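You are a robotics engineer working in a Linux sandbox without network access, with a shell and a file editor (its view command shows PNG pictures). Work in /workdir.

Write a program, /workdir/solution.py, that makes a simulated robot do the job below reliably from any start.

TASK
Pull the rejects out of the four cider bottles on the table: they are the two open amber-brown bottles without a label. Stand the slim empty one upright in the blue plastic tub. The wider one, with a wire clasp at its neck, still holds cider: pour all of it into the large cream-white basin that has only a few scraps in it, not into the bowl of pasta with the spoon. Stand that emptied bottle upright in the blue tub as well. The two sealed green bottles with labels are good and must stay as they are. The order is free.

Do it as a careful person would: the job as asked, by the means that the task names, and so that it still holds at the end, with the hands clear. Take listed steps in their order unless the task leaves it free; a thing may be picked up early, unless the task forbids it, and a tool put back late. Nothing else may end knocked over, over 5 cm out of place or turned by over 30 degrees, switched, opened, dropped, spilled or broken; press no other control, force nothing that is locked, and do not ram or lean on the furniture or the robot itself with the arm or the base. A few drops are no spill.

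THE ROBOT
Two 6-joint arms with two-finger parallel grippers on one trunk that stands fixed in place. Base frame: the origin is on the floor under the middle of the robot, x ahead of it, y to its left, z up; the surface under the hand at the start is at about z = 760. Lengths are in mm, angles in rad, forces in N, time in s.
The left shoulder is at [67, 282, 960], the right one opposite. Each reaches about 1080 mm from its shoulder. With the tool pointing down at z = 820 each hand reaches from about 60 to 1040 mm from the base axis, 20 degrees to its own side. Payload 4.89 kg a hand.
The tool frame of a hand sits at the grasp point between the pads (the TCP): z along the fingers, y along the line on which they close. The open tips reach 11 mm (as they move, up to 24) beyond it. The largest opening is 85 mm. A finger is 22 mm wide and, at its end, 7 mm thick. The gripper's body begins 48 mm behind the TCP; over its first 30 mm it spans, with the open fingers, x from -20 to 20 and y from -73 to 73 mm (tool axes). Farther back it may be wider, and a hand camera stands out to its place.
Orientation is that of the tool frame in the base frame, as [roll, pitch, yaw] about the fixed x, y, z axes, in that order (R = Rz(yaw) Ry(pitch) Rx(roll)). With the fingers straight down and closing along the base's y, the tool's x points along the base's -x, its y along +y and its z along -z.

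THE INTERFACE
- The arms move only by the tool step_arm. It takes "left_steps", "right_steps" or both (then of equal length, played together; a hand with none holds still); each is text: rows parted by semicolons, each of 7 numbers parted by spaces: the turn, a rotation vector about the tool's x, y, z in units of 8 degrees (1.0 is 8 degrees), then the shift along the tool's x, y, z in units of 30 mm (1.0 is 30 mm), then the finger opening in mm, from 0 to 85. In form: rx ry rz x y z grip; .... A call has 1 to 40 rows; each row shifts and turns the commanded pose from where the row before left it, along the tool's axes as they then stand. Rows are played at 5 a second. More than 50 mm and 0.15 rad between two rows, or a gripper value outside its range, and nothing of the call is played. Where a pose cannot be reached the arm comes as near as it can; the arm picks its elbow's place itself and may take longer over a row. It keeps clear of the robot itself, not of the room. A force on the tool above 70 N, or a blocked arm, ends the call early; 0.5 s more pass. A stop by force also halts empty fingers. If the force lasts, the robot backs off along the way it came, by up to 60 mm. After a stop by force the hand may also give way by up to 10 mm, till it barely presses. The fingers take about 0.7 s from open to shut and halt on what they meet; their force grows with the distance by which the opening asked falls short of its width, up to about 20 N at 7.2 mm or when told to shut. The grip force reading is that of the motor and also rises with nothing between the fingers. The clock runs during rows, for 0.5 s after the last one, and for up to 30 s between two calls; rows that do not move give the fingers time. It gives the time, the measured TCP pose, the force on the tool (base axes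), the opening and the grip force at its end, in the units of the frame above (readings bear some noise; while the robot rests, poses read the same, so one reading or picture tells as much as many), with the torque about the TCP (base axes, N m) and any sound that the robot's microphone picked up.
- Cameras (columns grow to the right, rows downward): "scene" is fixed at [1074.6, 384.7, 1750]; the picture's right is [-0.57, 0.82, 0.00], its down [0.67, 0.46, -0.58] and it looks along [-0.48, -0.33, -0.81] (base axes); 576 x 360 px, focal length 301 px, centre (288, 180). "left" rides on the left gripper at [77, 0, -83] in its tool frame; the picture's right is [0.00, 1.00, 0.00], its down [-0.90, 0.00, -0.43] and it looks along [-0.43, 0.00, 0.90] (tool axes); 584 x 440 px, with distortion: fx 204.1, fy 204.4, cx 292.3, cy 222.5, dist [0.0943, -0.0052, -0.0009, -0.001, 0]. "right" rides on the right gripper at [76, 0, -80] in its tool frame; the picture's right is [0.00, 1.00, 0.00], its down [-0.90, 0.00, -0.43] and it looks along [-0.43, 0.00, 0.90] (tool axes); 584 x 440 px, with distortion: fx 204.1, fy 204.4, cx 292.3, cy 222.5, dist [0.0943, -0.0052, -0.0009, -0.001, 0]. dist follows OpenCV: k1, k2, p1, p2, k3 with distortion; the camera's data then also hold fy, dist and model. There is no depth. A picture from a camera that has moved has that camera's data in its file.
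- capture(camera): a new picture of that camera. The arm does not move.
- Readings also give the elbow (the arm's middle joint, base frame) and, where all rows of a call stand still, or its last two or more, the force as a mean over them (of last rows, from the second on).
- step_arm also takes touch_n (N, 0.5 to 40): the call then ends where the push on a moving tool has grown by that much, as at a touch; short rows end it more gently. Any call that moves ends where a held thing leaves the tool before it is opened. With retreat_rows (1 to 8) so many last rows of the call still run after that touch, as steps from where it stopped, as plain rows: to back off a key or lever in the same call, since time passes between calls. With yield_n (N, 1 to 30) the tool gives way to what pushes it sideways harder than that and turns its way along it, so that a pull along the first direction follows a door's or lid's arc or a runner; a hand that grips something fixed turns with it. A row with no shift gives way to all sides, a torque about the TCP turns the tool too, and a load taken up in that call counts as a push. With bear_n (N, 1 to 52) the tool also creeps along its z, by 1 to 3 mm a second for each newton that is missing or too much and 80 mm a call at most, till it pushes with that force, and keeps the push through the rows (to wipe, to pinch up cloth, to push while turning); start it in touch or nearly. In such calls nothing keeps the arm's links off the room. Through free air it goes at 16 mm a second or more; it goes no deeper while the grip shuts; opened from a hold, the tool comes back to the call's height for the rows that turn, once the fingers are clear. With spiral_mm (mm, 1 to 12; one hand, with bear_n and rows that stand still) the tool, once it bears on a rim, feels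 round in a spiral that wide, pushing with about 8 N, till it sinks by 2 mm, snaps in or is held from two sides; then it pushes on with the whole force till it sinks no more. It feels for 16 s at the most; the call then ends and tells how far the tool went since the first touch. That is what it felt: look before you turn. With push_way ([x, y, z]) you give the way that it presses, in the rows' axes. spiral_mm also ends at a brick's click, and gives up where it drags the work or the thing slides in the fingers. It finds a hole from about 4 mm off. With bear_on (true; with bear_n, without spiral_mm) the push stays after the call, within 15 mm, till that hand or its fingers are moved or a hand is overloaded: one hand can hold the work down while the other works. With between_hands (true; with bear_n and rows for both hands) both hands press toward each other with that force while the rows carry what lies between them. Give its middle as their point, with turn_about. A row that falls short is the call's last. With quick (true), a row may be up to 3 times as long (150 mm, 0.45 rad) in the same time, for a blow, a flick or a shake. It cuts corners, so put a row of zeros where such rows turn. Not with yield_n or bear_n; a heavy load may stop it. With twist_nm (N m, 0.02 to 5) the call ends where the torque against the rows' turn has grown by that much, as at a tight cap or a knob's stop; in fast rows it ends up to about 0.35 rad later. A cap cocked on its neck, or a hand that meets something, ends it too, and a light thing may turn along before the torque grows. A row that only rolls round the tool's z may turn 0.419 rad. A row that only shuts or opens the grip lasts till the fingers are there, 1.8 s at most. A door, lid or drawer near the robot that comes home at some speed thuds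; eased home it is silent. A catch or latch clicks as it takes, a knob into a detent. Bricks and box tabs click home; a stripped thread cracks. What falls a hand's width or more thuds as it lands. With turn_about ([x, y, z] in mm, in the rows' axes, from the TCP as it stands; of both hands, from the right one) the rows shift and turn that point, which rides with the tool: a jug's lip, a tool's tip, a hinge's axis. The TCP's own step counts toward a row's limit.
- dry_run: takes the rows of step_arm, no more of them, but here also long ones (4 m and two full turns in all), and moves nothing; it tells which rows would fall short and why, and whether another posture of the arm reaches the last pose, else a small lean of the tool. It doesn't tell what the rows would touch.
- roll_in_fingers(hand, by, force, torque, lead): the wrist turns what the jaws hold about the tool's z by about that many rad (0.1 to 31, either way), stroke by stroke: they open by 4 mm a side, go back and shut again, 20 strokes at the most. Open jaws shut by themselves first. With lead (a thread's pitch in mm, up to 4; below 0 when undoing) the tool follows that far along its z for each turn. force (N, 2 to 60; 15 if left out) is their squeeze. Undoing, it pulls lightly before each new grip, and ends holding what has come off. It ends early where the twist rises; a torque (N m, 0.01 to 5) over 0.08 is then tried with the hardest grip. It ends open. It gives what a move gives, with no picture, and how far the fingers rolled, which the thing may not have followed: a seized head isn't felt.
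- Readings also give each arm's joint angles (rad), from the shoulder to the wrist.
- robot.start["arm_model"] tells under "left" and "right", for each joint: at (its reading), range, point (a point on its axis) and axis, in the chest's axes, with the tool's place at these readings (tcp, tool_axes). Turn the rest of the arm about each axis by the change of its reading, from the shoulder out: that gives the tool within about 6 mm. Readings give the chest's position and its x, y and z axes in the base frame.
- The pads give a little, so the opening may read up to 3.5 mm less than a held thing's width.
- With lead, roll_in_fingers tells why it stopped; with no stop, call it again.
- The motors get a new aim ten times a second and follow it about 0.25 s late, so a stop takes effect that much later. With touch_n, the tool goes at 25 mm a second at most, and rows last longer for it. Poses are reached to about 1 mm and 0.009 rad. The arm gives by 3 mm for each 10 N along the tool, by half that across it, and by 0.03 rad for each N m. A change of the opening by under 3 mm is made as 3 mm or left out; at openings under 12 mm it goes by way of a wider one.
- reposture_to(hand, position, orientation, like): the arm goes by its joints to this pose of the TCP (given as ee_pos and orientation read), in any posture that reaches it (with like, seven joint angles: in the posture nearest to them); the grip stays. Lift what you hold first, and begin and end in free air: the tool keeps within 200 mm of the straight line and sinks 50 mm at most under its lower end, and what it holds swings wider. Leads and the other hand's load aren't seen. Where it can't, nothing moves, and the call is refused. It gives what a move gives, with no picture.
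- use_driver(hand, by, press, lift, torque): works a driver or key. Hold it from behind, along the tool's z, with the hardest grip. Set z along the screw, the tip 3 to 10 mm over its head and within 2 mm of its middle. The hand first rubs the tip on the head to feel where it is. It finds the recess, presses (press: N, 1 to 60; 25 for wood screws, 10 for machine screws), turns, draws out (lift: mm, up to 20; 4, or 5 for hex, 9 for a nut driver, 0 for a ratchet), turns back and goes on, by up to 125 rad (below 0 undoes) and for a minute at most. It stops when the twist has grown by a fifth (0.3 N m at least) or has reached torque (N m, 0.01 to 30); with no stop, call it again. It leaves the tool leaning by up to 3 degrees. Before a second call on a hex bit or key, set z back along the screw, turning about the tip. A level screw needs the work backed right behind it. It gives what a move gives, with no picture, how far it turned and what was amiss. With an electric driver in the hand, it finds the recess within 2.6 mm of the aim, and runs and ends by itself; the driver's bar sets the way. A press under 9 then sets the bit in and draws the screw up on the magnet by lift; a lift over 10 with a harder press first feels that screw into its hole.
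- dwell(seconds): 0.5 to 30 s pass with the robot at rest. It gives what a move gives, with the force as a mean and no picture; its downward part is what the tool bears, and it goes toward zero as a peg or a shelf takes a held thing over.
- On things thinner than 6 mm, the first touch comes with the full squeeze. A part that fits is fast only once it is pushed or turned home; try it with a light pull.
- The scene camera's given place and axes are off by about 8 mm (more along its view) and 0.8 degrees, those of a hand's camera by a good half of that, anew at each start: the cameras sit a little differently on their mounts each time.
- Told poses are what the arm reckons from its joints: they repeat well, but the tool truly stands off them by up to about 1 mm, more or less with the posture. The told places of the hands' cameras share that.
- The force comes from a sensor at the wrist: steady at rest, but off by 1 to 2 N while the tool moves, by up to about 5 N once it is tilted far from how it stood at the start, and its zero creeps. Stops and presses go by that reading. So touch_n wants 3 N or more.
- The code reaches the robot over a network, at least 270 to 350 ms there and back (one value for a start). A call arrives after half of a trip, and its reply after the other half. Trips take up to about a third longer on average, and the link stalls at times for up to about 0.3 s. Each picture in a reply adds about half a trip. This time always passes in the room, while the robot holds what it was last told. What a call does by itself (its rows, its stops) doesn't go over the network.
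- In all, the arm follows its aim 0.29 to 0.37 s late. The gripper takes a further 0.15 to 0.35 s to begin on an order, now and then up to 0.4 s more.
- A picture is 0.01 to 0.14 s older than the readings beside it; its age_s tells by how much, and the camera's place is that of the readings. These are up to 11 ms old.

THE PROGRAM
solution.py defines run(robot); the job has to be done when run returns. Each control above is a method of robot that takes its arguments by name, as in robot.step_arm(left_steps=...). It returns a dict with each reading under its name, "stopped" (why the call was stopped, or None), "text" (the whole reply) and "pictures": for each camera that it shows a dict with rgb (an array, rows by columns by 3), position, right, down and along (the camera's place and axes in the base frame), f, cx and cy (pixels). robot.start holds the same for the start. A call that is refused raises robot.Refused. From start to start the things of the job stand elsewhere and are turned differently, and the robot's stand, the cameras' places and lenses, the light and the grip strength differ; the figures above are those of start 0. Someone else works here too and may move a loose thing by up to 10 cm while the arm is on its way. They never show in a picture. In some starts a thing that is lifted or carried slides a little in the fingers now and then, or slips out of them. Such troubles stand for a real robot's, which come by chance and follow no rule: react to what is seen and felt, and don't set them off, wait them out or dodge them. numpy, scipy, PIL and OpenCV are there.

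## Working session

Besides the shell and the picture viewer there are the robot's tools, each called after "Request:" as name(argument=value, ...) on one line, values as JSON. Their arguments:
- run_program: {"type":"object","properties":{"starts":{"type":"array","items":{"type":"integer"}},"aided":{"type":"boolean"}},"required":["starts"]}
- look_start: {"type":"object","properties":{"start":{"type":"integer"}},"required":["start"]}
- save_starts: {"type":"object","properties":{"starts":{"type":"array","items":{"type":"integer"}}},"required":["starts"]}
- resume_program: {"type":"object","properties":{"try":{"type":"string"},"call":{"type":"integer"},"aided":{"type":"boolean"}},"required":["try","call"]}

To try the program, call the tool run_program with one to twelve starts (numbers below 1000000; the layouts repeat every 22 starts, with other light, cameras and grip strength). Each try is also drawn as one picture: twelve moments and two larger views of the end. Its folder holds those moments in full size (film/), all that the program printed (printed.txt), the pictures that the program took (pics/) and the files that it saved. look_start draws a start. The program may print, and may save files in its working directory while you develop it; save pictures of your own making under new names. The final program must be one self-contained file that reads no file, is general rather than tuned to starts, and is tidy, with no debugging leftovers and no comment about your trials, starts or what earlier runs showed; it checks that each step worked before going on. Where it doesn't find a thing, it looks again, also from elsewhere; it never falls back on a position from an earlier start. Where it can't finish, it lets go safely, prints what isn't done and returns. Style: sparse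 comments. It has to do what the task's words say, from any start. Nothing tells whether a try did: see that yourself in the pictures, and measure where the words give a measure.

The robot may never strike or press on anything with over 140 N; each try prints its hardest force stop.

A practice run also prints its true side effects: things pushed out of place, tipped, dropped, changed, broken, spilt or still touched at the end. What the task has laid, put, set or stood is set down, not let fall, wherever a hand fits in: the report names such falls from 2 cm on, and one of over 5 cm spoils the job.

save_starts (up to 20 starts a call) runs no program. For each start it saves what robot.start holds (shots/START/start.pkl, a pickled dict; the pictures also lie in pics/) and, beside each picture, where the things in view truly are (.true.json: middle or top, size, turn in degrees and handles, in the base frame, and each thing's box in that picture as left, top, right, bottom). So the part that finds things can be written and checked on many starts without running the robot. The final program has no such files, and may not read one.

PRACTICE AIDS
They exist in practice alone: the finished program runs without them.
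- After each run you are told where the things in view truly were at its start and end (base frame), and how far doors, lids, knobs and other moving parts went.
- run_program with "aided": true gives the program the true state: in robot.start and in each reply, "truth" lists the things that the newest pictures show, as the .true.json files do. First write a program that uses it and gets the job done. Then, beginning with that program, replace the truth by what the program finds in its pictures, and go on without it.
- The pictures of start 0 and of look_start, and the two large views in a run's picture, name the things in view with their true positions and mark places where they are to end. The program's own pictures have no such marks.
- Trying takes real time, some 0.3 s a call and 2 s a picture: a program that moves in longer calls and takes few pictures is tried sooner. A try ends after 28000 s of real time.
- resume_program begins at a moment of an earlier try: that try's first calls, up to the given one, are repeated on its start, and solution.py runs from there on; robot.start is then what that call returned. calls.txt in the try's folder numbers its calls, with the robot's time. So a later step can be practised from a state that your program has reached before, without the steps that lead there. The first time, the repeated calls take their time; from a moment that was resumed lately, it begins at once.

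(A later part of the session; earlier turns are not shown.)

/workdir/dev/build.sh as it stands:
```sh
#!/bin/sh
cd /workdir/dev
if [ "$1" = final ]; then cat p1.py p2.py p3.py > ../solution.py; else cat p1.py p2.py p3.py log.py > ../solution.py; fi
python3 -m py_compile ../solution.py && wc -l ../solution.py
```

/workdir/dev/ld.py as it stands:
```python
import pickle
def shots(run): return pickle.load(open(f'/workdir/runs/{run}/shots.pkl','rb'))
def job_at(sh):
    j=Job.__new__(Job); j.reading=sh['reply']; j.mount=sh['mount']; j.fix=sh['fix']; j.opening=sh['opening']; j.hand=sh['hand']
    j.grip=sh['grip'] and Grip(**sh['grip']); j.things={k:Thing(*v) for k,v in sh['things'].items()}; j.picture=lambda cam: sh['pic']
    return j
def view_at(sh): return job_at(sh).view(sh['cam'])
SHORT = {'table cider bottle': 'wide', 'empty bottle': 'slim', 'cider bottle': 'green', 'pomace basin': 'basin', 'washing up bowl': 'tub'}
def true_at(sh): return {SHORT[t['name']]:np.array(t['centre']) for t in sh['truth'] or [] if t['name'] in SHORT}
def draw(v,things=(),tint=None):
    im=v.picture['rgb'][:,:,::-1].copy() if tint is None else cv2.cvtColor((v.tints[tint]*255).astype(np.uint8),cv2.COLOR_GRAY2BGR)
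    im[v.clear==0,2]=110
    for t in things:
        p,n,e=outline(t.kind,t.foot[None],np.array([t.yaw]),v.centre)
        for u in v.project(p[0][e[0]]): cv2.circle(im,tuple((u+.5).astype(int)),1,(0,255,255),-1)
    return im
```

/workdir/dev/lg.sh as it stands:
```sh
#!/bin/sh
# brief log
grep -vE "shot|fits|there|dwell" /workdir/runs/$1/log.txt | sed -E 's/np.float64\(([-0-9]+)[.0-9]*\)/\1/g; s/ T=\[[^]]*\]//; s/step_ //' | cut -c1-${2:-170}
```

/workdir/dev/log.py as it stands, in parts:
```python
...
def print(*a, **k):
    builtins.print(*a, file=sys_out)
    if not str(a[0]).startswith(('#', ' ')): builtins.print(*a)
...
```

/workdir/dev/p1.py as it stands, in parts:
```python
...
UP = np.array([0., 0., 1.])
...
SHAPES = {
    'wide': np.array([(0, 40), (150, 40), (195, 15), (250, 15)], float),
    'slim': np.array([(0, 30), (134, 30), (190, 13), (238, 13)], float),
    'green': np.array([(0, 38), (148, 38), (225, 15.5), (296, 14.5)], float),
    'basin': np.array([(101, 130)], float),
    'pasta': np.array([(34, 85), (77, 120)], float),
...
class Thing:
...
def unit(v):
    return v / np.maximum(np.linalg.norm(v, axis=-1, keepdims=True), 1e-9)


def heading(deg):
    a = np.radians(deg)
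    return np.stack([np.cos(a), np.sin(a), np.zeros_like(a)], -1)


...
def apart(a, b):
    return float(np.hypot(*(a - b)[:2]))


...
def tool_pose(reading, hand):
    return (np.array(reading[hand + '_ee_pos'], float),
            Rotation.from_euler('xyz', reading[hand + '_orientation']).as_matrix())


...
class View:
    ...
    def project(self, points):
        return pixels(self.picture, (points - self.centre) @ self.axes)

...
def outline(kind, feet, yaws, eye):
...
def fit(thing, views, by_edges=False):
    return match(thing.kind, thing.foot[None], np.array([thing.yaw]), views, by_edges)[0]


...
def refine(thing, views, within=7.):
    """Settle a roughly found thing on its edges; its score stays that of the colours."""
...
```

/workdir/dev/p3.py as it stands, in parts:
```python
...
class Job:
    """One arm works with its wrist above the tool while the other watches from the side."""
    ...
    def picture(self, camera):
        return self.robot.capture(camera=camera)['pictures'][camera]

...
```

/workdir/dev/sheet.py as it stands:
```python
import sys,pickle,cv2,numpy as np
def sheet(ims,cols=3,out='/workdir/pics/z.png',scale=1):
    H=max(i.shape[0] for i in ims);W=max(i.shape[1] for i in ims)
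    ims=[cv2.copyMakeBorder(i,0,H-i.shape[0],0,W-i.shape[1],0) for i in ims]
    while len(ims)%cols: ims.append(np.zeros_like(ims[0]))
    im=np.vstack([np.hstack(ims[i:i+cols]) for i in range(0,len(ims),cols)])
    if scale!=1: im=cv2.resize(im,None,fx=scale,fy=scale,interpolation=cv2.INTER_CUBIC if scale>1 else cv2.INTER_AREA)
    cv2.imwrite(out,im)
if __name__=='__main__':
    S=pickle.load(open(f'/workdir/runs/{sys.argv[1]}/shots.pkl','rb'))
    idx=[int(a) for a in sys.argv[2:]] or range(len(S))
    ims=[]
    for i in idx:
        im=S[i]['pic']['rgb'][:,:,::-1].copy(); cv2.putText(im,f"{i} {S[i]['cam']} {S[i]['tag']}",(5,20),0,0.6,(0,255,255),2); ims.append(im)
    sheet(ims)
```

```bash
cd /workdir/dev; ./lg.sh 011_start16 200 | sed -n 2,200p | grep -vE "tilt<|held off \[ ?-?[03]\. +-?[03]\. +-?[03]\.\] tilt off -?0"
```

```text
      TRUE slim [915.0, -51.0, 879.0] yaw 164.0 tilt 0
      TRUE tub [620.0, 10.0, 807.0] yaw 168.0 tilt 0
      TRUE wide [1077.0, 398.0, 885.0] yaw -152.0 tilt 0
      TRUE basin [637.0, -447.0, 811.0] yaw -176.0 tilt 0
#3 t=7.0 first_look<g r p=[519.6, -640.0, 1277.8] F=[0.5, -0.1, 1.4] w=85.1 0.0  
#5 t=12.3 repos reposture<work_with r p=[519.7, -639.5, 1277.8] F=[0.7, 0.6, 0.5] w=85.1 0.0  
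#7 t=15.8 first_look<g l p=[608.9, -0.1, 1200.3] F=[2.8, 0.4, 0.3] w=85.1 0.0  
   things basin(635,-445 0.72) pasta(870,401 0.62) tub(619,11,167d 0.87) spoon(849,398,280d 0.64) green 1(868,131 0.42) green 2(916,-198 0.42) slim(914,-52 0.78) wide(1077,397 0.36)
#10 t=40.0 travel<pick l p=[939.5, 399.0, 1092.2] F=[2.3, -0.4, -0.6] w=85.1 0.1  
#14 t=44.9 close_in<g l p=[992.8, 398.5, 982.1] F=[2.6, 0.0, 0.2] w=85.1 0.0  
#18 t=49.0 close_in<g l p=[1080.0, 398.6, 961.1] F=[2.7, 0.0, -0.5] w=85.1 0.1  
#22 t=52.7 close_in<g l p=[1079.6, 398.7, 967.5] F=[2.6, 0.4, -0.4] w=85.1 0.0  
#23 t=58.0 close_in<g l p=[1080.0, 399.2, 882.5] F=[3.0, 0.0, 0.0] w=85.1 0.0  
   grip Grip(hand='left', kind='wide', yaw=-1, pitch=10.0, height=122.0) [1079.9  399.   760. ]
#24 t=60.0 set_fingers<pick l p=[1079.6, 398.6, 882.6] F=[2.5, -1.9, 0.3] w=78.1 37.9  
      TRUE wide [1078.0, 399.0, 885.0] yaw -151.0 tilt 0
#25 t=63.2 pick<handle l p=[1080.1, 400.0, 981.6] F=[3.2, 0.0, -7.3] w=78.1 37.5  
#26 t=73.2 travel<pour l p=[614.7, -219.4, 1093.9] F=[1.8, 0.9, -6.8] w=75.8 37.2  
      TRUE wide held off [-12.   0.   0.] tilt off 6
#27 t=76.4 travel<pour l p=[524.7, -419.8, 1027.3] F=[1.5, 1.0, -6.9] w=75.8 38.0  
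      TRUE wide held off [-15.   0.   0.] tilt off 6
      TRUE wide held off [-15.   0.   0.] tilt off 0
      TRUE wide held off [-15.   0.   0.] tilt off 2
      TRUE wide held off [-15.   0.   0.] tilt off 0
      TRUE wide held off [-15.   0.   0.] tilt off 6
   poured 1.4 (-65, 1, 0)
#41 t=128.9 travel<stand l p=[666.6, 0.2, 1028.0] F=[2.3, -0.3, -5.0] w=75.8 37.7  
      TRUE wide held off [-30.   0.   0.] tilt off 8
#44 t=136.4 stand<handle l p=[666.7, 0.3, 921.4] F=[3.2, 0.8, -3.4] w=75.8 37.8 stopped in row 15 (left hand): the force on the tool changed by as much as  
      TRUE wide held off [-30.   0.   0.] tilt off 6
#45 t=138.4 set_fingers<stand l p=[666.7, 0.3, 921.6] F=[2.7, 0.2, -0.1] w=85.1 0.0  
      TRUE tub [621.0, 11.0, 807.0] yaw 168.0 tilt 0
      TRUE wide [680.0, -5.0, 892.0] yaw -180.0 tilt 1
#46 t=140.8 stand<handle l p=[666.4, 0.4, 956.4] F=[2.8, 0.5, -0.4] w=85.1 0.0  
#47 t=142.8 stand<handle l p=[666.1, 0.7, 1048.0] F=[2.5, 0.8, -0.8] w=85.1 0.0  
#48 t=147.0 travel<pick l p=[798.9, 27.9, 1175.9] F=[1.8, 0.3, -0.5] w=56.2 0.0  
   things basin(635,-445 0.72) pasta(870,401 0.62) tub(619,11,167d 0.87) spoon(849,398,280d 0.64) green 1(868,131 0.42) green 2(916,-198 0.42) slim(914,-52 0.78) wide(679,-6 0.71)
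Found elsewhere: wide
#52 t=152.4 travel<pick l p=[799.6, 28.4, 1176.0] F=[2.3, -0.1, -0.6] w=56.2 0.1  
#56 t=157.4 close_in<g l p=[844.7, -4.0, 1066.3] F=[2.6, 0.3, 0.0] w=56.2 0.1  
   things basin(635,-445 0.72) pasta(870,401 0.62) tub(619,11,167d 0.87) spoon(849,398,280d 0.64) green 1(864,120 0.68) green 2(916,-198 0.42) slim(914,-52 0.78) wide(679,-6 0.71)
   grip Grip(hand='left', kind='slim', yaw=-34, pitch=0.0, height=206.0) [914.1 -51.8 760. ]
Found elsewhere: green 1
#60 t=163.6 travel<pick l p=[799.4, 29.1, 1175.9] F=[2.4, 0.2, -0.4] w=56.2 0.0  
#64 t=168.4 close_in<g l p=[843.8, -3.3, 1066.1] F=[2.2, 0.2, 0.1] w=56.2 0.2  
#68 t=172.8 close_in<g l p=[916.5, -51.7, 1046.0] F=[1.9, 0.6, -0.6] w=56.2 0.1  
#72 t=176.9 close_in<g l p=[916.8, -50.5, 1051.3] F=[2.0, 0.1, -0.4] w=56.2 0.0  
#73 t=182.1 close_in<g l p=[916.7, -51.3, 966.0] F=[2.2, 0.3, 0.1] w=56.2 0.1  
   grip Grip(hand='left', kind='slim', yaw=-34, pitch=0.0, height=206.0) [916.4 -51.  760. ]
#74 t=184.2 set_fingers<pick l p=[916.7, -51.3, 966.1] F=[2.0, -0.4, 0.9] w=24.8 37.8  
      TRUE slim [916.0, -51.0, 879.0] yaw 166.0 tilt 0
#75 t=186.8 pick<handle l p=[916.8, -51.1, 1058.9] F=[2.4, 0.0, -0.5] w=0.0 27.4 stopped in row 10 (left hand): the held thing left the tool; the commanded  
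      TRUE slim held off [-93.   3.   3.] tilt off 0
Trying again: the slim bottle is not in the fingers
#76 t=189.0 set_fingers<recover l p=[916.7, -51.1, 1059.0] F=[2.1, 0.0, -0.5] w=56.2 0.2  
      TRUE slim [916.0, -55.0, 879.0] yaw 168.0 tilt 0
#77 t=190.2 recover l p=[916.7, -51.1, 1059.0] F=[2.2, 0.1, -0.5] w=56.2 0.0  
#81 t=198.1 travel<look_for l p=[559.8, 279.6, 1250.5] F=[2.9, 0.6, 0.8] w=56.2 0.0  
   things basin(635,-445 0.72) pasta(870,401 0.62) tub(619,11,167d 0.87) spoon(849,398,280d 0.64) green 1(864,120 0.68) green 2(916,-198 0.42) slim(916,-57 0.76) wide(679,-6 0.71)
#85 t=205.8 travel<pick l p=[801.8, 23.7, 1175.4] F=[2.2, 0.2, -0.6] w=56.2 0.1  
#89 t=210.6 close_in<g l p=[845.6, -7.3, 1066.0] F=[2.3, 0.2, 0.1] w=56.2 0.1  
#93 t=215.4 close_in<g l p=[918.1, -55.9, 1046.2] F=[2.1, 0.5, -0.3] w=56.2 0.1  
#97 t=219.1 close_in<g l p=[919.0, -55.0, 1052.1] F=[1.7, 0.2, -0.9] w=56.2 0.1  
#98 t=224.4 close_in<g l p=[919.1, -55.0, 966.0] F=[2.5, 0.2, -0.2] w=56.2 0.0  
   grip Grip(hand='left', kind='slim', yaw=-35, pitch=0.0, height=206.0) [918.5 -55.2 760. ]
#99 t=226.4 set_fingers<pick l p=[918.8, -55.3, 966.2] F=[1.1, -0.4, 0.1] w=24.4 38.3  
      TRUE slim [917.0, -54.0, 879.0] yaw 168.0 tilt 0
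#100 t=229.7 pick<handle l p=[918.7, -55.0, 1066.0] F=[1.8, 0.3, -3.4] w=24.4 37.9  
#101 t=239.3 travel<stand l p=[571.2, 22.2, 1111.1] F=[1.7, 0.6, -2.7] w=24.4 38.0  
#104 t=249.6 stand<handle l p=[572.2, 21.0, 972.3] F=[2.4, 0.4, 0.5] w=24.4 37.7 stopped in row 29 (left hand): the force on the tool changed by as much as  
      TRUE tub [627.0, 9.0, 807.0] yaw 168.0 tilt 0
      TRUE wide [683.0, -6.0, 892.0] yaw -178.0 tilt 1
#105 t=251.4 set_fingers<stand l p=[572.1, 21.0, 972.4] F=[1.6, 0.3, 0.3] w=55.9 0.1  
      TRUE slim [572.0, 22.0, 885.0] yaw 165.0 tilt 0
      TRUE tub [630.0, 9.0, 807.0] yaw 167.0 tilt 0
      TRUE wide [686.0, -6.0, 892.0] yaw -177.0 tilt 1
#106 t=253.8 stand<handle l p=[571.4, 22.1, 1007.6] F=[1.6, 0.7, -0.3] w=55.9 0.0  
#107 t=256.0 stand<handle l p=[570.9, 21.4, 1132.4] F=[1.5, 0.3, -0.3] w=55.9 0.1  
#108 t=259.9 travel<look_for l p=[560.5, 280.2, 1249.5] F=[2.4, -0.2, 0.7] w=55.9 0.0  
   things basin(635,-445 0.72) pasta(870,401 0.62) tub(619,11,167d 0.87) spoon(849,398,280d 0.64) green 1(864,120 0.68) green 2(916,-198 0.42) slim(572,26 0.47) wide(684,-7 0.65)
Done.
real 900
```

```bash
cd /workdir/dev; cat >> log.py <<'E'
_cp = Job.check_places
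def check_places(self):
    if self.grip: self.picture(self.hand)
    return _cp(self)
Job.check_places = check_places
E
./build.sh; for s in 9 10 14 19; do echo == $s; ./lg.sh 011_start$s 260 | grep -E "held off|grip Grip|things|Found|poured" | grep -vE "held off \[ ?-?[03]\. +-?[03]\. +-?[03]\.\] tilt off -?0" | uniq | cut -c1-210; done
```

```text
1065 ../solution.py
== 9
   things basin(587,-258 0.74) pasta(871,453 0.64) tub(629,79,83d 0.88) spoon(845,448,281d 0.57) green 1(844,75 0.50) green 2(872,-102 0.42) slim(857,-21 0.70) wide(941,285 0.59)
   grip Grip(hand='left', kind='wide', yaw=-2, pitch=20.0, height=134.0) [946.4 286.7 760. ]
   things basin(587,-258 0.74) pasta(871,453 0.64) tub(629,79,83d 0.88) spoon(845,448,281d 0.57) green 1(844,75 0.50) green 2(876,-90 0.42) slim(857,-21 0.70) wide(946,287 0.59)
   poured 0.0 (-52, 1, 0)
Found elsewhere: green 2
   poured 1.6 (-52, 1, 0)
   grip Grip(hand='left', kind='slim', yaw=-22, pitch=30.0, height=206.0) [861.6 -21.1 760. ]
   things basin(587,-258 0.74) pasta(871,453 0.64) tub(629,79,83d 0.88) spoon(845,448,281d 0.57) green 1(844,75 0.50) green 2(876,-90 0.42) slim(622,31 0.45) wide(635,137 0.52)
== 10
   things basin(638,-323 0.80) pasta(869,450 0.68) tub(613,136,-6d 0.86) spoon(848,446,281d 0.60) green 1(906,117 0.47) green 2(857,-110 0.44) slim(834,32 0.65) wide(1078,452 0.48)
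   grip Grip(hand='left', kind='wide', yaw=1, pitch=10.0, height=122.0) [1072.7  448.9  760. ]
      TRUE wide held off [-6.  0.  0.] tilt off 0
      TRUE wide held off [-6.  0. -3.] tilt off 0
   poured 1.4 (-52, 1, 0)
   grip Grip(hand='left', kind='slim', yaw=3, pitch=20.0, height=206.0) [831.5  30.6 760. ]
   things basin(638,-323 0.80) pasta(869,450 0.68) tub(613,136,-6d 0.86) spoon(848,446,281d 0.60) green 1(906,117 0.47) green 2(857,-110 0.44) slim(566,136 0.81) wide(664,129 0.62)
== 14
   things basin(596,-397 0.68) pasta(870,399 0.59) tub(590,9,95d 0.89) spoon(849,395,281d 0.55) green 1(880,117 0.48) green 2(916,-199 0.44) slim(889,-60 0.77) wide(1054,406 0.43)
   grip Grip(hand='left', kind='wide', yaw=-0, pitch=15.0, height=122.0) [1056.1  406.8  760. ]
   poured 2.1 (-56, 1, 0)
   grip Grip(hand='left', kind='slim', yaw=-30, pitch=0.0, height=206.0) [890.3 -60.5 760. ]
   things basin(596,-397 0.68) pasta(870,399 0.59) tub(590,9,95d 0.89) spoon(849,395,281d 0.55) green 1(880,117 0.48) green 2(916,-199 0.44) slim(584,59 0.57) wide(592,-47 0.60)
== 19
   things basin(645,-411 0.57) pasta(918,456 0.54) tub(745,44,91d 0.89) spoon(895,451,282d 0.58) green 1(952,148 0.53) green 2(971,-148 0.38) slim(929,-46 0.77) wide(994,289 0.62)
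   grip Grip(hand='left', kind='wide', yaw=-2, pitch=20.0, height=134.0) [993.8 288.6 760. ]
      TRUE wide held off [-6.  0.  3.] tilt off 0
      TRUE wide held off [-12.   0.   3.] tilt off 0
      TRUE wide held off [-15.   0.   3.] tilt off 0
      TRUE wide held off [-12.   0.   3.] tilt off 0
      TRUE wide held off [-18.   0.   6.] tilt off 2
      TRUE wide held off [-18.   0.   3.] tilt off 2
   poured 2.1 (-54, 1, 25)
      TRUE wide held off [-18.   0.   6.] tilt off 2
      TRUE wide held off [-21.   0.   6.] tilt off 2
   grip Grip(hand='left', kind='slim', yaw=-46, pitch=0.0, height=206.0) [930.3 -46.5 760. ]
   things basin(645,-411 0.57) pasta(918,456 0.54) tub(745,44,91d 0.89) spoon(895,451,282d 0.58) green 1(952,148 0.53) green 2(971,-148 0.38) slim(742,92 0.62) wide(748,-8 0.61)
```

Request:
run_program(starts=[16,0,2,3,4,5], aided=true)

```text
start 16: the program ran to its end; ended at 210 s after 82 calls; force stops 0; side effects: none; picture: runs/012_start16/film.png
truly, at the start (base frame, mm): empty bottle middle [915.0, -51.0, 879.0], turned 164.0 degrees; washing up bowl middle [620.0, 10.0, 807.0], turned 168.0 degrees; table cider bottle middle [1077.0, 398.0, 885.0], turned -152.0 degrees; pomace basin middle [637.0, -447.0, 811.0], turned -176.0 degrees; cider bottle middle [867.0, 132.0, 908.0], turned 91.0 degrees; cider bottle middle [920.0, -200.0, 908.0], turned -90.0 degrees; table fork middle [591.0, 288.0, 768.0], turned -85.0 degrees; check place mat middle [636.0, 84.0, 762.0], its own corners [[489.0, 312.0, 762.0], [493.0, -130.0, 762.0], [778.0, -135.0, 763.0], [775.0, 301.0, 762.0]], 100% lying open
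truly, at the end (base frame, mm): empty bottle middle [571.0, 23.0, 885.0], turned 164.0 degrees; washing up bowl middle [632.0, 8.0, 807.0], turned 167.0 degrees; table cider bottle middle [688.0, -12.0, 892.0], turned -175.0 degrees; pomace basin middle [637.0, -447.0, 811.0], turned -176.0 degrees; cider bottle middle [867.0, 132.0, 908.0], turned 91.0 degrees; cider bottle middle [920.0, -200.0, 908.0], turned -90.0 degrees; table cider bottle wire bail middle [686.0, -14.0, 1020.0], turned to 0.0 degrees (shut 0.0, open 105.0)
truly, parts that move: table cider bottle wire bail turns from 0 (shut) to 105 (open) degrees: 0 at the start, 0 to 0 on the way, 0 at the end
Found elsewhere: wide
Done.
real 838

start 0: the program ran to its end; ended at 225 s after 84 calls; force stops 0; side effects: none; picture: runs/012_start0/film.png
truly, at the start (base frame, mm): empty bottle middle [913.0, 71.0, 879.0], turned 111.0 degrees; washing up bowl middle [619.0, 110.0, 807.0], turned 61.0 degrees; table cider bottle middle [944.0, 338.0, 885.0], turned -90.0 degrees; pomace basin middle [588.0, -270.0, 811.0], turned 177.0 degrees; cider bottle middle [847.0, 201.0, 908.0], turned 77.0 degrees; cider bottle middle [846.0, -48.0, 908.0], turned 114.0 degrees
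truly, at the end (base frame, mm): empty bottle middle [634.0, 159.0, 885.0], turned 83.0 degrees; washing up bowl middle [618.0, 104.0, 807.0], turned 62.0 degrees; table cider bottle middle [596.0, 61.0, 891.0], turned -124.0 degrees; pomace basin middle [588.0, -270.0, 811.0], turned 177.0 degrees; cider bottle middle [847.0, 201.0, 908.0], turned 77.0 degrees; cider bottle middle [846.0, -48.0, 908.0], turned 114.0 degrees; table cider bottle wire bail middle [596.0, 61.0, 1019.0], turned to 0.0 degrees (shut 0.0, open 105.0)
truly, parts that move: table cider bottle wire bail turns from 0 (shut) to 105 (open) degrees: 0 at the start, 0 to 0 on the way, 0 at the end
The slim bottle is not seen standing anywhere.
Not done: stand the slim bottle in the tub
real 821

start 2: the program ran to its end; ended at 208 s after 79 calls; force stops 0; side effects: none; picture: runs/012_start2/film.png
truly, at the start (base frame, mm): empty bottle middle [901.0, -7.0, 879.0], turned -18.0 degrees; washing up bowl middle [709.0, 103.0, 807.0], turned 79.0 degrees; table cider bottle middle [994.0, 338.0, 885.0], turned -90.0 degrees; pomace basin middle [631.0, -304.0, 811.0], turned 8.0 degrees; cider bottle middle [919.0, 164.0, 908.0], turned -35.0 degrees; cider bottle middle [970.0, -100.0, 908.0], turned -90.0 degrees
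truly, at the end (base frame, mm): empty bottle middle [718.0, 154.0, 885.0], turned 1.0 degrees; washing up bowl middle [710.0, 100.0, 807.0], turned 79.0 degrees; table cider bottle middle [700.0, 53.0, 891.0], turned -102.0 degrees; pomace basin middle [631.0, -304.0, 811.0], turned 9.0 degrees; cider bottle middle [919.0, 164.0, 908.0], turned -35.0 degrees; cider bottle middle [970.0, -100.0, 908.0], turned -90.0 degrees; table cider bottle wire bail middle [700.0, 53.0, 1019.0], turned to 0.0 degrees (shut 0.0, open 105.0)
truly, parts that move: table cider bottle wire bail turns from 0 (shut) to 105 (open) degrees: 0 at the start, 0 to 0 on the way, 0 at the end
Done.
real 805

start 3: the program ran to its end; ended at 200 s after 78 calls; force stops 0; side effects: none; picture: runs/012_start3/film.png
truly, at the start (base frame, mm): empty bottle middle [866.0, -36.0, 879.0], turned -171.0 degrees; washing up bowl middle [594.0, 58.0, 807.0], turned 83.0 degrees; table cider bottle middle [944.0, 288.0, 885.0], turned -90.0 degrees; pomace basin middle [603.0, -283.0, 811.0], turned 171.0 degrees; cider bottle middle [884.0, 141.0, 908.0], turned 59.0 degrees; cider bottle middle [920.0, -150.0, 908.0], turned -90.0 degrees; check place mat middle [636.0, 133.0, 761.0], its own corners [[489.0, 363.0, 762.0], [491.0, -79.0, 762.0], [777.0, -89.0, 763.0], [775.0, 353.0, 762.0]], 100% lying open
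truly, at the end (base frame, mm): empty bottle middle [601.0, 105.0, 885.0], turned -172.0 degrees; washing up bowl middle [595.0, 54.0, 807.0], turned 83.0 degrees; table cider bottle middle [588.0, 7.0, 891.0], turned -126.0 degrees; pomace basin middle [603.0, -283.0, 811.0], turned 171.0 degrees; cider bottle middle [884.0, 141.0, 908.0], turned 59.0 degrees; cider bottle middle [920.0, -150.0, 908.0], turned -90.0 degrees; table cider bottle wire bail middle [588.0, 7.0, 1019.0], turned to 0.0 degrees (shut 0.0, open 105.0)
truly, parts that move: table cider bottle wire bail turns from 0 (shut) to 105 (open) degrees: 0 at the start, 0 to 0 on the way, 0 at the end
Done.
real 714

start 4: the program ran to its end; ended at 209 s after 78 calls; force stops 0; side effects: none; picture: runs/012_start4/film.png
truly, at the start (base frame, mm): empty bottle middle [876.0, 83.0, 879.0], turned 53.0 degrees; washing up bowl middle [609.0, 152.0, 808.0], turned -179.0 degrees; table cider bottle middle [944.0, 338.0, 885.0], turned -90.0 degrees; pomace basin middle [620.0, -246.0, 811.0], turned -80.0 degrees; cider bottle middle [899.0, 226.0, 908.0], turned -114.0 degrees; cider bottle middle [920.0, -100.0, 908.0], turned -90.0 degrees; table fork middle [591.0, 388.0, 768.0], turned -85.0 degrees
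truly, at the end (base frame, mm): empty bottle middle [559.0, 153.0, 885.0], turned 74.0 degrees; washing up bowl middle [617.0, 152.0, 807.0], turned -179.0 degrees; table cider bottle middle [666.0, 153.0, 891.0], turned -69.0 degrees; pomace basin middle [620.0, -246.0, 811.0], turned -80.0 degrees; cider bottle middle [899.0, 226.0, 908.0], turned -114.0 degrees; cider bottle middle [920.0, -100.0, 908.0], turned -90.0 degrees; table cider bottle wire bail middle [666.0, 153.0, 1019.0], turned to 0.0 degrees (shut 0.0, open 105.0)
truly, parts that move: table cider bottle wire bail turns from 0 (shut) to 105 (open) degrees: 0 at the start, 0 to 0 on the way, 0 at the end
Done.
real 790

start 5: the program ran to its end; ended at 248 s after 111 calls; force stops 0; side effects: none; picture: runs/012_start5/film.png
truly, at the start (base frame, mm): empty bottle middle [875.0, -48.0, 879.0], turned 99.0 degrees; washing up bowl middle [588.0, 91.0, 807.0], turned 66.0 degrees; table cider bottle middle [944.0, 288.0, 885.0], turned -90.0 degrees; pomace basin middle [624.0, -353.0, 811.0], turned 179.0 degrees; cider bottle middle [851.0, 174.0, 908.0], turned -107.0 degrees; cider bottle middle [920.0, -150.0, 908.0], turned -90.0 degrees; check place mat middle [636.0, 133.0, 762.0], its own corners [[489.0, 362.0, 762.0], [491.0, -79.0, 762.0], [777.0, -90.0, 763.0], [775.0, 352.0, 762.0]], 100% lying open; table fork middle [591.0, 338.0, 768.0], turned -85.0 degrees; table cider bottle wire bail middle [944.0, 288.0, 1013.0], turned to 0.0 degrees (shut 0.0, open 105.0)
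truly, at the end (base frame, mm): empty bottle middle [609.0, 133.0, 885.0], turned 107.0 degrees; washing up bowl middle [589.0, 87.0, 807.0], turned 67.0 degrees; table cider bottle middle [577.0, 38.0, 891.0], turned -144.0 degrees; pomace basin middle [624.0, -353.0, 811.0], turned 179.0 degrees; cider bottle middle [851.0, 174.0, 908.0], turned -107.0 degrees; cider bottle middle [920.0, -150.0, 908.0], turned -90.0 degrees; table cider bottle wire bail middle [578.0, 38.0, 1019.0], turned to 0.0 degrees (shut 0.0, open 105.0)
truly, parts that move: table cider bottle wire bail turns from 0 (shut) to 105 (open) degrees: 0 at the start, 0 to 0 on the way, 0 at the end
Found elsewhere: green 1
Found elsewhere: wide
Trying again: the slim bottle is not in the fingers
Done.
real 957
```

```bash
cd /workdir/dev; for s in 16 0 2 3 4 5; do echo == $s; ./lg.sh 012_start$s 260 | grep -E "held off|grip Grip|things|Found|poured|left the|Trying" | grep -vE "held off \[ ?-?[03]\. +-?[03]\. +-?[03]\.\] tilt off -?0" | uniq | sed -E 's/basin\([^)]*\) pasta\([^)]*\)//; s/spoon\([^)]*\)//' | cut -c1-170; done; tail -22 ../runs/012_start0/log.txt | grep fits
cat > t2.py <<'E'
exec(open('p1.py').read()+open('p2.py').read()+open('p3.py').read()+open('ld.py').read())
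from sheet import sheet
S=shots('012_start0'); ims=[]
idx=[i for i,s in enumerate(S) if 'look_for' in s['tag']]
j=job_at(S[idx[0]])
V=[view_at(S[i]) for i in idx]
for v in V: print(fit(j.things['slim'],[v]), fit(j.things['wide'],[v]))
def crop(v,im):
    u=v.project(j.things['slim'].foot+120*UP).astype(int); im=cv2.copyMakeBorder(im,100,100,100,100,0)
    u=u.clip(0,[583,439]); return cv2.resize(im[u[1]+20:u[1]+180,u[0]+20:u[0]+180],None,fx=2,fy=2)
sheet([crop(v,draw(v,[j.things['slim']])) for v in V]+[crop(v,draw(v,[],'amber')) for v in V],len(V))
E
python3 t2.py
```

```text
== 16
   things  tub(619,11,167d 0.87)  green 1(915,-198 0.44) green 2(868,131 0.42) slim(914,-52 0.78) wide(1077,397 0.35)
   grip Grip(hand='left', kind='wide', yaw=-1, pitch=10.0, height=122.0) [1079.5  398.9  760. ]
      TRUE wide held off [-12.   0.  -3.] tilt off 4
      TRUE wide held off [-21.   0.   0.] tilt off 6
      TRUE wide held off [-18.   0.   0.] tilt off 6
      TRUE wide held off [-18.   0.   0.] tilt off 0
      TRUE wide held off [-15.   0.   0.] tilt off -2
      TRUE wide held off [-18.   0.   0.] tilt off -2
      TRUE wide held off [-18.   0.   0.] tilt off 8
   poured 1.9 (-65, 1, 0)
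   things  tub(619,11,167d 0.87)  green 1(915,-198 0.44) green 2(868,131 0.42) slim(914,-52 0.78) wide(683,-11 0.70)
Found elsewhere: wide
   grip Grip(hand='left', kind='slim', yaw=-34, pitch=0.0, height=206.0) [916.8 -50.7 760. ]
      TRUE slim held off [-15.   0.  -3.] tilt off 0
   things  tub(619,11,167d 0.87)  green 1(915,-198 0.44) green 2(868,131 0.42) slim(570,21 0.47) wide(687,-15 0.65)
== 0
   things  tub(618,110,61d 0.87)  green 1(849,200 0.48) green 2(845,-49 0.41) slim(916,69 0.63) wide(946,337 0.50)
   grip Grip(hand='left', kind='wide', yaw=0, pitch=20.0, height=134.0) [944.4 336.6 760. ]
   poured 1.7 (-52, 1, 0)
   grip Grip(hand='left', kind='slim', yaw=-16, pitch=0.0, height=206.0) [923.   66.2 760. ]
      TRUE slim held off [  0.   0. -12.] tilt off 0
   things  tub(618,110,61d 0.87)  green 1(849,200 0.48) green 2(845,-49 0.41) wide(598,58 0.48)
== 2
   things  tub(709,105,78d 0.88)  green 1(919,166 0.46) green 2(971,-96 0.37) slim(904,-5 0.75) wide(996,337 0.54)
   grip Grip(hand='left', kind='wide', yaw=-5, pitch=20.0, height=134.0) [993.5 337.7 760. ]
   poured 1.9 (-51, 1, 0)
      TRUE wide held off [-9.  0.  0.] tilt off 2
      TRUE wide held off [-6.  0.  0.] tilt off 0
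   grip Grip(hand='left', kind='slim', yaw=-44, pitch=0.0, height=206.0) [903.2  -8.6 760. ]
      TRUE slim held off [-12.   0.  -3.] tilt off 0
      TRUE slim held off [-9.  0. -3.] tilt off 0
   things  tub(709,105,78d 0.88)  green 1(919,166 0.46) green 2(971,-96 0.37) slim(718,159 0.53) wide(700,55 0.46)
== 3
   things  tub(595,57,83d 0.88)  green 1(887,140 0.42) green 2(920,-150 0.34) slim(870,-37 0.72) wide(949,286 0.52)
   grip Grip(hand='left', kind='wide', yaw=-2, pitch=20.0, height=134.0) [946.2 286.5 760. ]
   poured 1.8 (-52, 1, 0)
   grip Grip(hand='left', kind='slim', yaw=-29, pitch=0.0, height=206.0) [868.4 -38.7 760. ]
   things  tub(595,57,83d 0.88)  green 1(887,140 0.42) green 2(920,-150 0.34) slim(611,125 0.46) wide(589,8 0.00)
   things  tub(595,57,83d 0.88)  green 1(887,140 0.42) green 2(920,-150 0.34) slim(611,126 0.46) wide(588,13 0.47)
== 4
   things  tub(609,152,1d 0.85)  green 1(898,224 0.45) green 2(919,-101 0.41) slim(879,81 0.73) wide(947,336 0.47)
   grip Grip(hand='left', kind='wide', yaw=-41, pitch=20.0, height=140.0) [945.1 336.  760. ]
   poured 1.5 (-49, 1, 0)
   grip Grip(hand='left', kind='slim', yaw=-46, pitch=0.0, height=206.0) [878.2  79.9 760. ]
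   things  tub(609,152,1d 0.85)  green 1(898,224 0.45) green 2(919,-101 0.41) slim(561,150 0.81) wide(668,150 0.57)
== 5
   things  tub(592,88,66d 0.85)  green 1(864,176 0.38) green 2(924,-153 0.38) slim(881,-51 0.67) wide(953,287 0.48)
   things  tub(592,88,66d 0.85)  green 1(859,162 0.46) green 2(924,-153 0.38) slim(881,-51 0.67) wide(953,287 0.48)
Found elsewhere: green 1
   grip Grip(hand='left', kind='wide', yaw=3, pitch=20.0, height=134.0) [946.1 286.6 760. ]
      TRUE wide held off [-6.  0. -3.] tilt off 0
      TRUE wide held off [-12.   0.  -3.] tilt off 0
      TRUE wide held off [-9.  0. -3.] tilt off 0
      TRUE wide held off [-9.  0. -3.] tilt off 2
   poured 2.3 (-54, 1, 0)
   things  tub(592,88,66d 0.85)  green 1(859,162 0.46) green 2(924,-153 0.38) slim(881,-51 0.67) wide(585,36 0.70)
Found elsewhere: wide
   grip Grip(hand='left', kind='slim', yaw=-35, pitch=0.0, height=206.0) [878.2 -50.6 760. ]
#74 t=180.3 pick<handle l p=[878.3, -50.8, 1056.0] F=[0.7, -1.4, -3.7] w=0.0 29.4 stopped in row 10 (left hand): the held thing left the tool; the commanded  
      TRUE slim held off [-90.   3.  -6.] tilt off 0
Trying again: the slim bottle is not in the fingers
   things  tub(592,88,66d 0.85)  green 1(859,162 0.46) green 2(924,-153 0.38) slim(881,-54 0.64) wide(585,36 0.70)
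   grip Grip(hand='left', kind='slim', yaw=-35, pitch=0.0, height=206.0) [877.3 -51.5 760. ]
   things  tub(592,88,66d 0.85)  green 1(859,162 0.46) green 2(924,-153 0.38) slim(615,127 0.59) wide(582,37 0.62)
   fits ba 0.53 pa 0.54 tu 0.68 sp 0.61 gr 0.26 gr 0.36 sl -0.01 wi 0.22
   fits ba 0.56 pa 0.64 tu 0.71 sp 0.65 gr 0.32 gr 0.36 sl -0.01 wi 0.40
   fits ba 0.56 pa 0.67 tu 0.71 sp 0.71 gr 0.35 gr 0.38 sl 0.01 wi 0.44
   fits ba 0.56 pa 0.71 tu 0.73 sp 0.72 gr 0.35 gr 0.39 sl 0.01 wi 0.44
0.05614640191197395 0.14567770063877106
-0.0740680422101702 0.23860130310058594
0.0002484993265429536 0.16759814494100858
0.0 0.09715860006692527
0.11056413336936108 0.5702823003133138
-0.00481498658657074 0.0
```

View /workdir/pics/z.png

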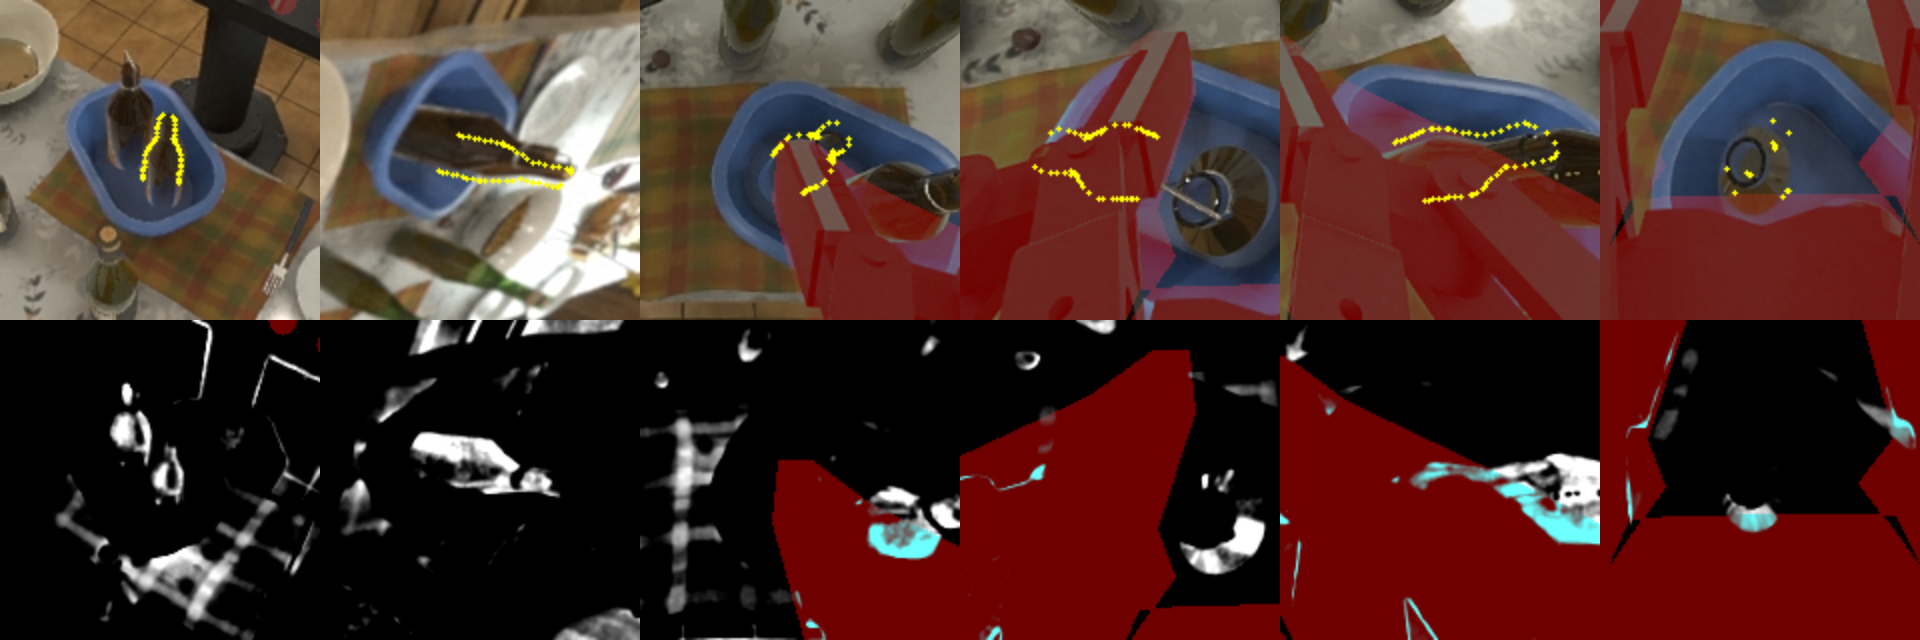

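```bash
cd /workdir/dev; cat > t2.py <<'E'
exec(open('p1.py').read()+open('p2.py').read()+open('p3.py').read()+open('ld.py').read())
from sheet import sheet
S=shots('012_start0'); ims=[]
idx=[i for i,s in enumerate(S) if s['cam']==s['hand'] and not s['grip'] and s['opening'][s['hand']]<80][1:3]
print(S[idx[0]]['fix'])
for i in idx:
    v=view_at(S[i]); tr=true_at(S[i])['slim']; t=Thing('slim',np.r_[tr[:2],760.]); e=Thing('slim',np.array([923,66.2,760.]))
    print(tr, fit(t,[v],True), fit(e,[v],True), refine(t,[v],12).foot)
    u=v.project(t.foot+200*UP).astype(int)
    for th in ([],[t],[e]):
        im=cv2.resize(v.picture['rgb'][:,:,::-1],None,fx=3,fy=3,interpolation=cv2.INTER_CUBIC)
        for q in th:
            p,n,ex=outline(q.kind,q.foot[None],np.array([0.]),v.centre)
            for w in v.project(p[0][ex[0]]): cv2.circle(im,tuple(((w+.5)*3).astype(int)),1,(0,255,255),-1)
        ims.append(im[(u[1]-50)*3:(u[1]+90)*3,(u[0]-50)*3:(u[0]+50)*3])
sheet(ims,6)
E
python3 t2.py; cp ../pics/z.png ../pics/z1.png
cat > t3.py <<'E'
exec(open('p1.py').read()+open('p2.py').read()+open('p3.py').read()+open('ld.py').read())
from sheet import sheet
ims=[]
for r in ('012_start16','012_start0'):
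    S=shots(r)
    for s in S:
        if s['grip'] and s['cam']==s['hand']: ims.append(s['pic']['rgb'][:,:,::-1])
sheet(ims,4,scale=.75)
E
python3 t3.py
```

```text
{'left': array([2.62072426, 3.9604017 , 4.29812432, 0.25674793]), 'right': array([  5.71605589,  -5.36709276, -12.00756232,   0.37584478]), 'scene': array([-7.93134151, 17.09868594,  3.61382383, -0.37145796])}
[913.  71. 879.] 0.5493443587730671 0.6212787628173828 [923.52202907  66.31580401 760.        ]
[913.  71. 879.] 0.2580282423231337 0.2533367330377752 [918.36554593  70.03261563 760.        ]
```

View /workdir/pics/z1.png

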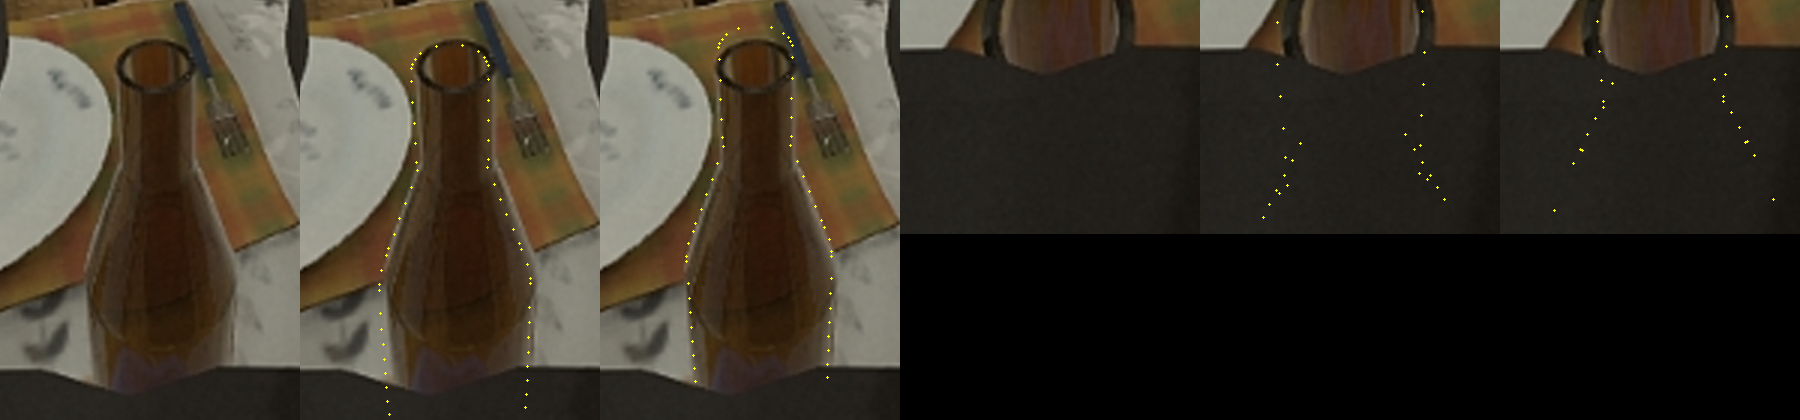

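View /workdir/pics/z.png

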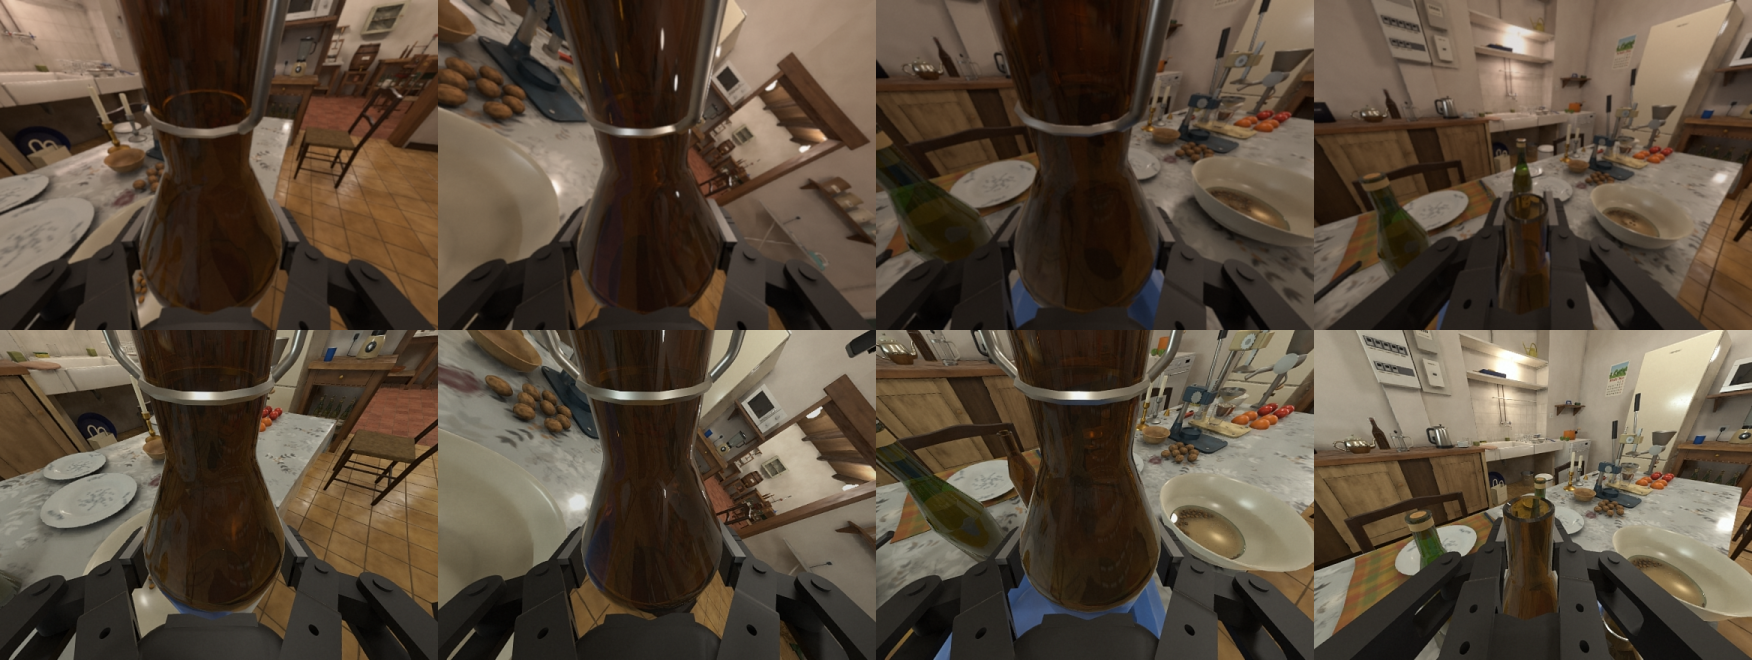

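```bash
cd /workdir/dev; cat > t4.py <<'E'
exec(open('p1.py').read()+open('p2.py').read()+open('p3.py').read()+open('ld.py').read())
import glob,os
cv2.setNumThreads(0)
cases=[]
for r in sorted(glob.glob('/workdir/runs/*/shots.pkl')):
    r=r.split('/')[-2]
    if int(r[:3])<9 or r=='010_start12': continue
    S=shots(r)
    if not S or not S[0].get('truth'): continue
    pend=None
    for s in S:
        if s['cam']!=s['hand'] or s['grip'] or 'things' not in s or not s['things'] or not s['fix'].get('scene') is not None: continue
        k='wide' if s['opening'][s['hand']]>80 else 'slim'
        if k not in s['things'] or k not in true_at(s): continue
        p,R=tool_pose(s['reply'],s['hand']); f=s['things'][k][1]; d=apart(p,f)
        if 70<d<100 and p[2]<1090: pend=(s,k)
        elif d<15 and pend and pend[1]==k: cases.append((r,k,job_at(pend[0]).things[k],[view_at(pend[0]),view_at(s)],true_at(s)[k],unit(R[:,2]*(1,1,0)))); pend=None
print(len(cases))
orig=bottle_outline
def variant(shrink,ntop,near):
    def bo(kind, feet, eye):
        shape = SHAPES[kind]
        height = np.linspace(shape[1, 0] * .45, shape[-1, 0] - 4, 20)
        lean = np.arctan((np.interp(height - 1, *shape.T) - np.interp(height + 1, *shape.T)) / 2)
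        height = np.r_[height, np.full(3, shape[1, 0]), np.full(ntop, shape[-1, 0])]
        lean = np.r_[lean, np.radians([6, 13, 20]), np.radians(np.linspace(10, 70, ntop))]
        radius = np.interp(height, *shape.T)*np.r_[np.full(23,1-shrink),np.ones(ntop)]
        to_eye = eye - feet[:, None]
        cosine = (radius - np.tan(lean) * (to_eye[..., 2] - height)) / np.hypot(to_eye[..., 0], to_eye[..., 1]).clip(1)
        angle = np.degrees(np.arccos(cosine.clip(-1, 1)))
        if near:
            angle[:,23:]=np.linspace(near,174,ntop); cosine[:,23:]=0; lean[23:]=0
        facing = np.degrees(np.arctan2(to_eye[..., 1], to_eye[..., 0]))
        out = heading(np.hstack([facing + angle, facing - angle]))
        height, lean, radius = (np.tile(v, 2)[:, None] for v in (height, lean, radius))
        return (feet[:, None] + radius * out + height * UP, np.cos(lean) * out + np.sin(lean) * UP, np.tile(abs(cosine) < 1, 2))
    return bo
def ev(a):
    global bottle_outline
    bottle_outline=variant(*a); out={'wide':[],'slim':[]}
    for r,k,t,V,tr,z in cases:
        e=refine(refine(t,V[:1],12),V,6).foot-tr; out[k].append((e@z,e@np.cross(UP,z)))
    s=str(a)
    for k,v in out.items():
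        v=np.array(v); s+=f' | {k} along {v[:,0].mean():.1f}±{v[:,0].std():.1f} [{v[:,0].min():.1f},{v[:,0].max():.1f}] side {v[:,1].mean():.1f}±{v[:,1].std():.1f} max {abs(v[:,1]).max():.1f}'
    return s
from multiprocessing import Pool
with Pool(4) as P:
    for s in P.map(ev,[(0,7,0),(.02,7,0),(.035,7,0),(0,14,0),(.02,14,0),(0,7,90),(.02,7,90),(.02,12,90),(.035,12,90),(.02,16,10),(.02,20,60)]): print(s)
E
python3 t4.py; nproc
```

```text
48
(0, 7, 0) | wide along 1.3±1.0 [-1.6,3.1] side -0.5±0.8 max 2.1 | slim along 2.4±2.6 [-1.6,11.0] side -0.3±1.0 max 2.3
(0.02, 7, 0) | wide along 1.1±1.0 [-1.3,2.7] side -0.5±0.8 max 2.2 | slim along 2.7±3.5 [-1.2,15.6] side -0.3±1.1 max 2.5
(0.035, 7, 0) | wide along 0.8±0.9 [-1.1,2.2] side -0.4±0.8 max 1.9 | slim along 1.8±1.6 [-2.2,3.9] side -0.2±1.0 max 1.8
(0, 14, 0) | wide along 1.0±0.9 [-1.8,2.7] side -0.5±0.8 max 2.1 | slim along 1.6±1.6 [-1.6,4.0] side -0.4±1.1 max 3.1
(0.02, 14, 0) | wide along 0.9±0.9 [-1.3,2.7] side -0.4±0.8 max 1.9 | slim along 1.7±1.4 [-1.5,4.0] side -0.3±1.0 max 2.2
(0, 7, 90) | wide along 0.9±0.9 [-1.6,2.7] side -0.6±0.8 max 2.2 | slim along 1.5±1.4 [-1.6,3.7] side -0.4±1.1 max 2.9
(0.02, 7, 90) | wide along 0.9±0.8 [-1.3,2.7] side -0.5±0.7 max 1.9 | slim along 1.5±1.3 [-1.4,3.7] side -0.3±1.1 max 2.2
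(0.02, 12, 90) | wide along 0.8±0.8 [-1.4,2.2] side -0.4±0.8 max 1.9 | slim along 1.6±1.1 [0.3,3.5] side -0.3±0.9 max 1.7
(0.035, 12, 90) | wide along 0.6±0.8 [-1.3,2.1] side -0.3±0.8 max 1.9 | slim along 1.5±1.0 [0.2,3.3] side -0.3±0.9 max 1.6
(0.02, 16, 10) | wide along 0.8±0.7 [-1.1,2.3] side -0.5±0.7 max 2.0 | slim along 1.1±0.9 [0.0,2.9] side -0.3±0.9 max 1.7
(0.02, 20, 60) | wide along 0.7±0.8 [-1.3,2.3] side -0.4±0.8 max 2.0 | slim along 1.4±1.0 [0.2,3.1] side -0.3±0.9 max 1.7
2
```

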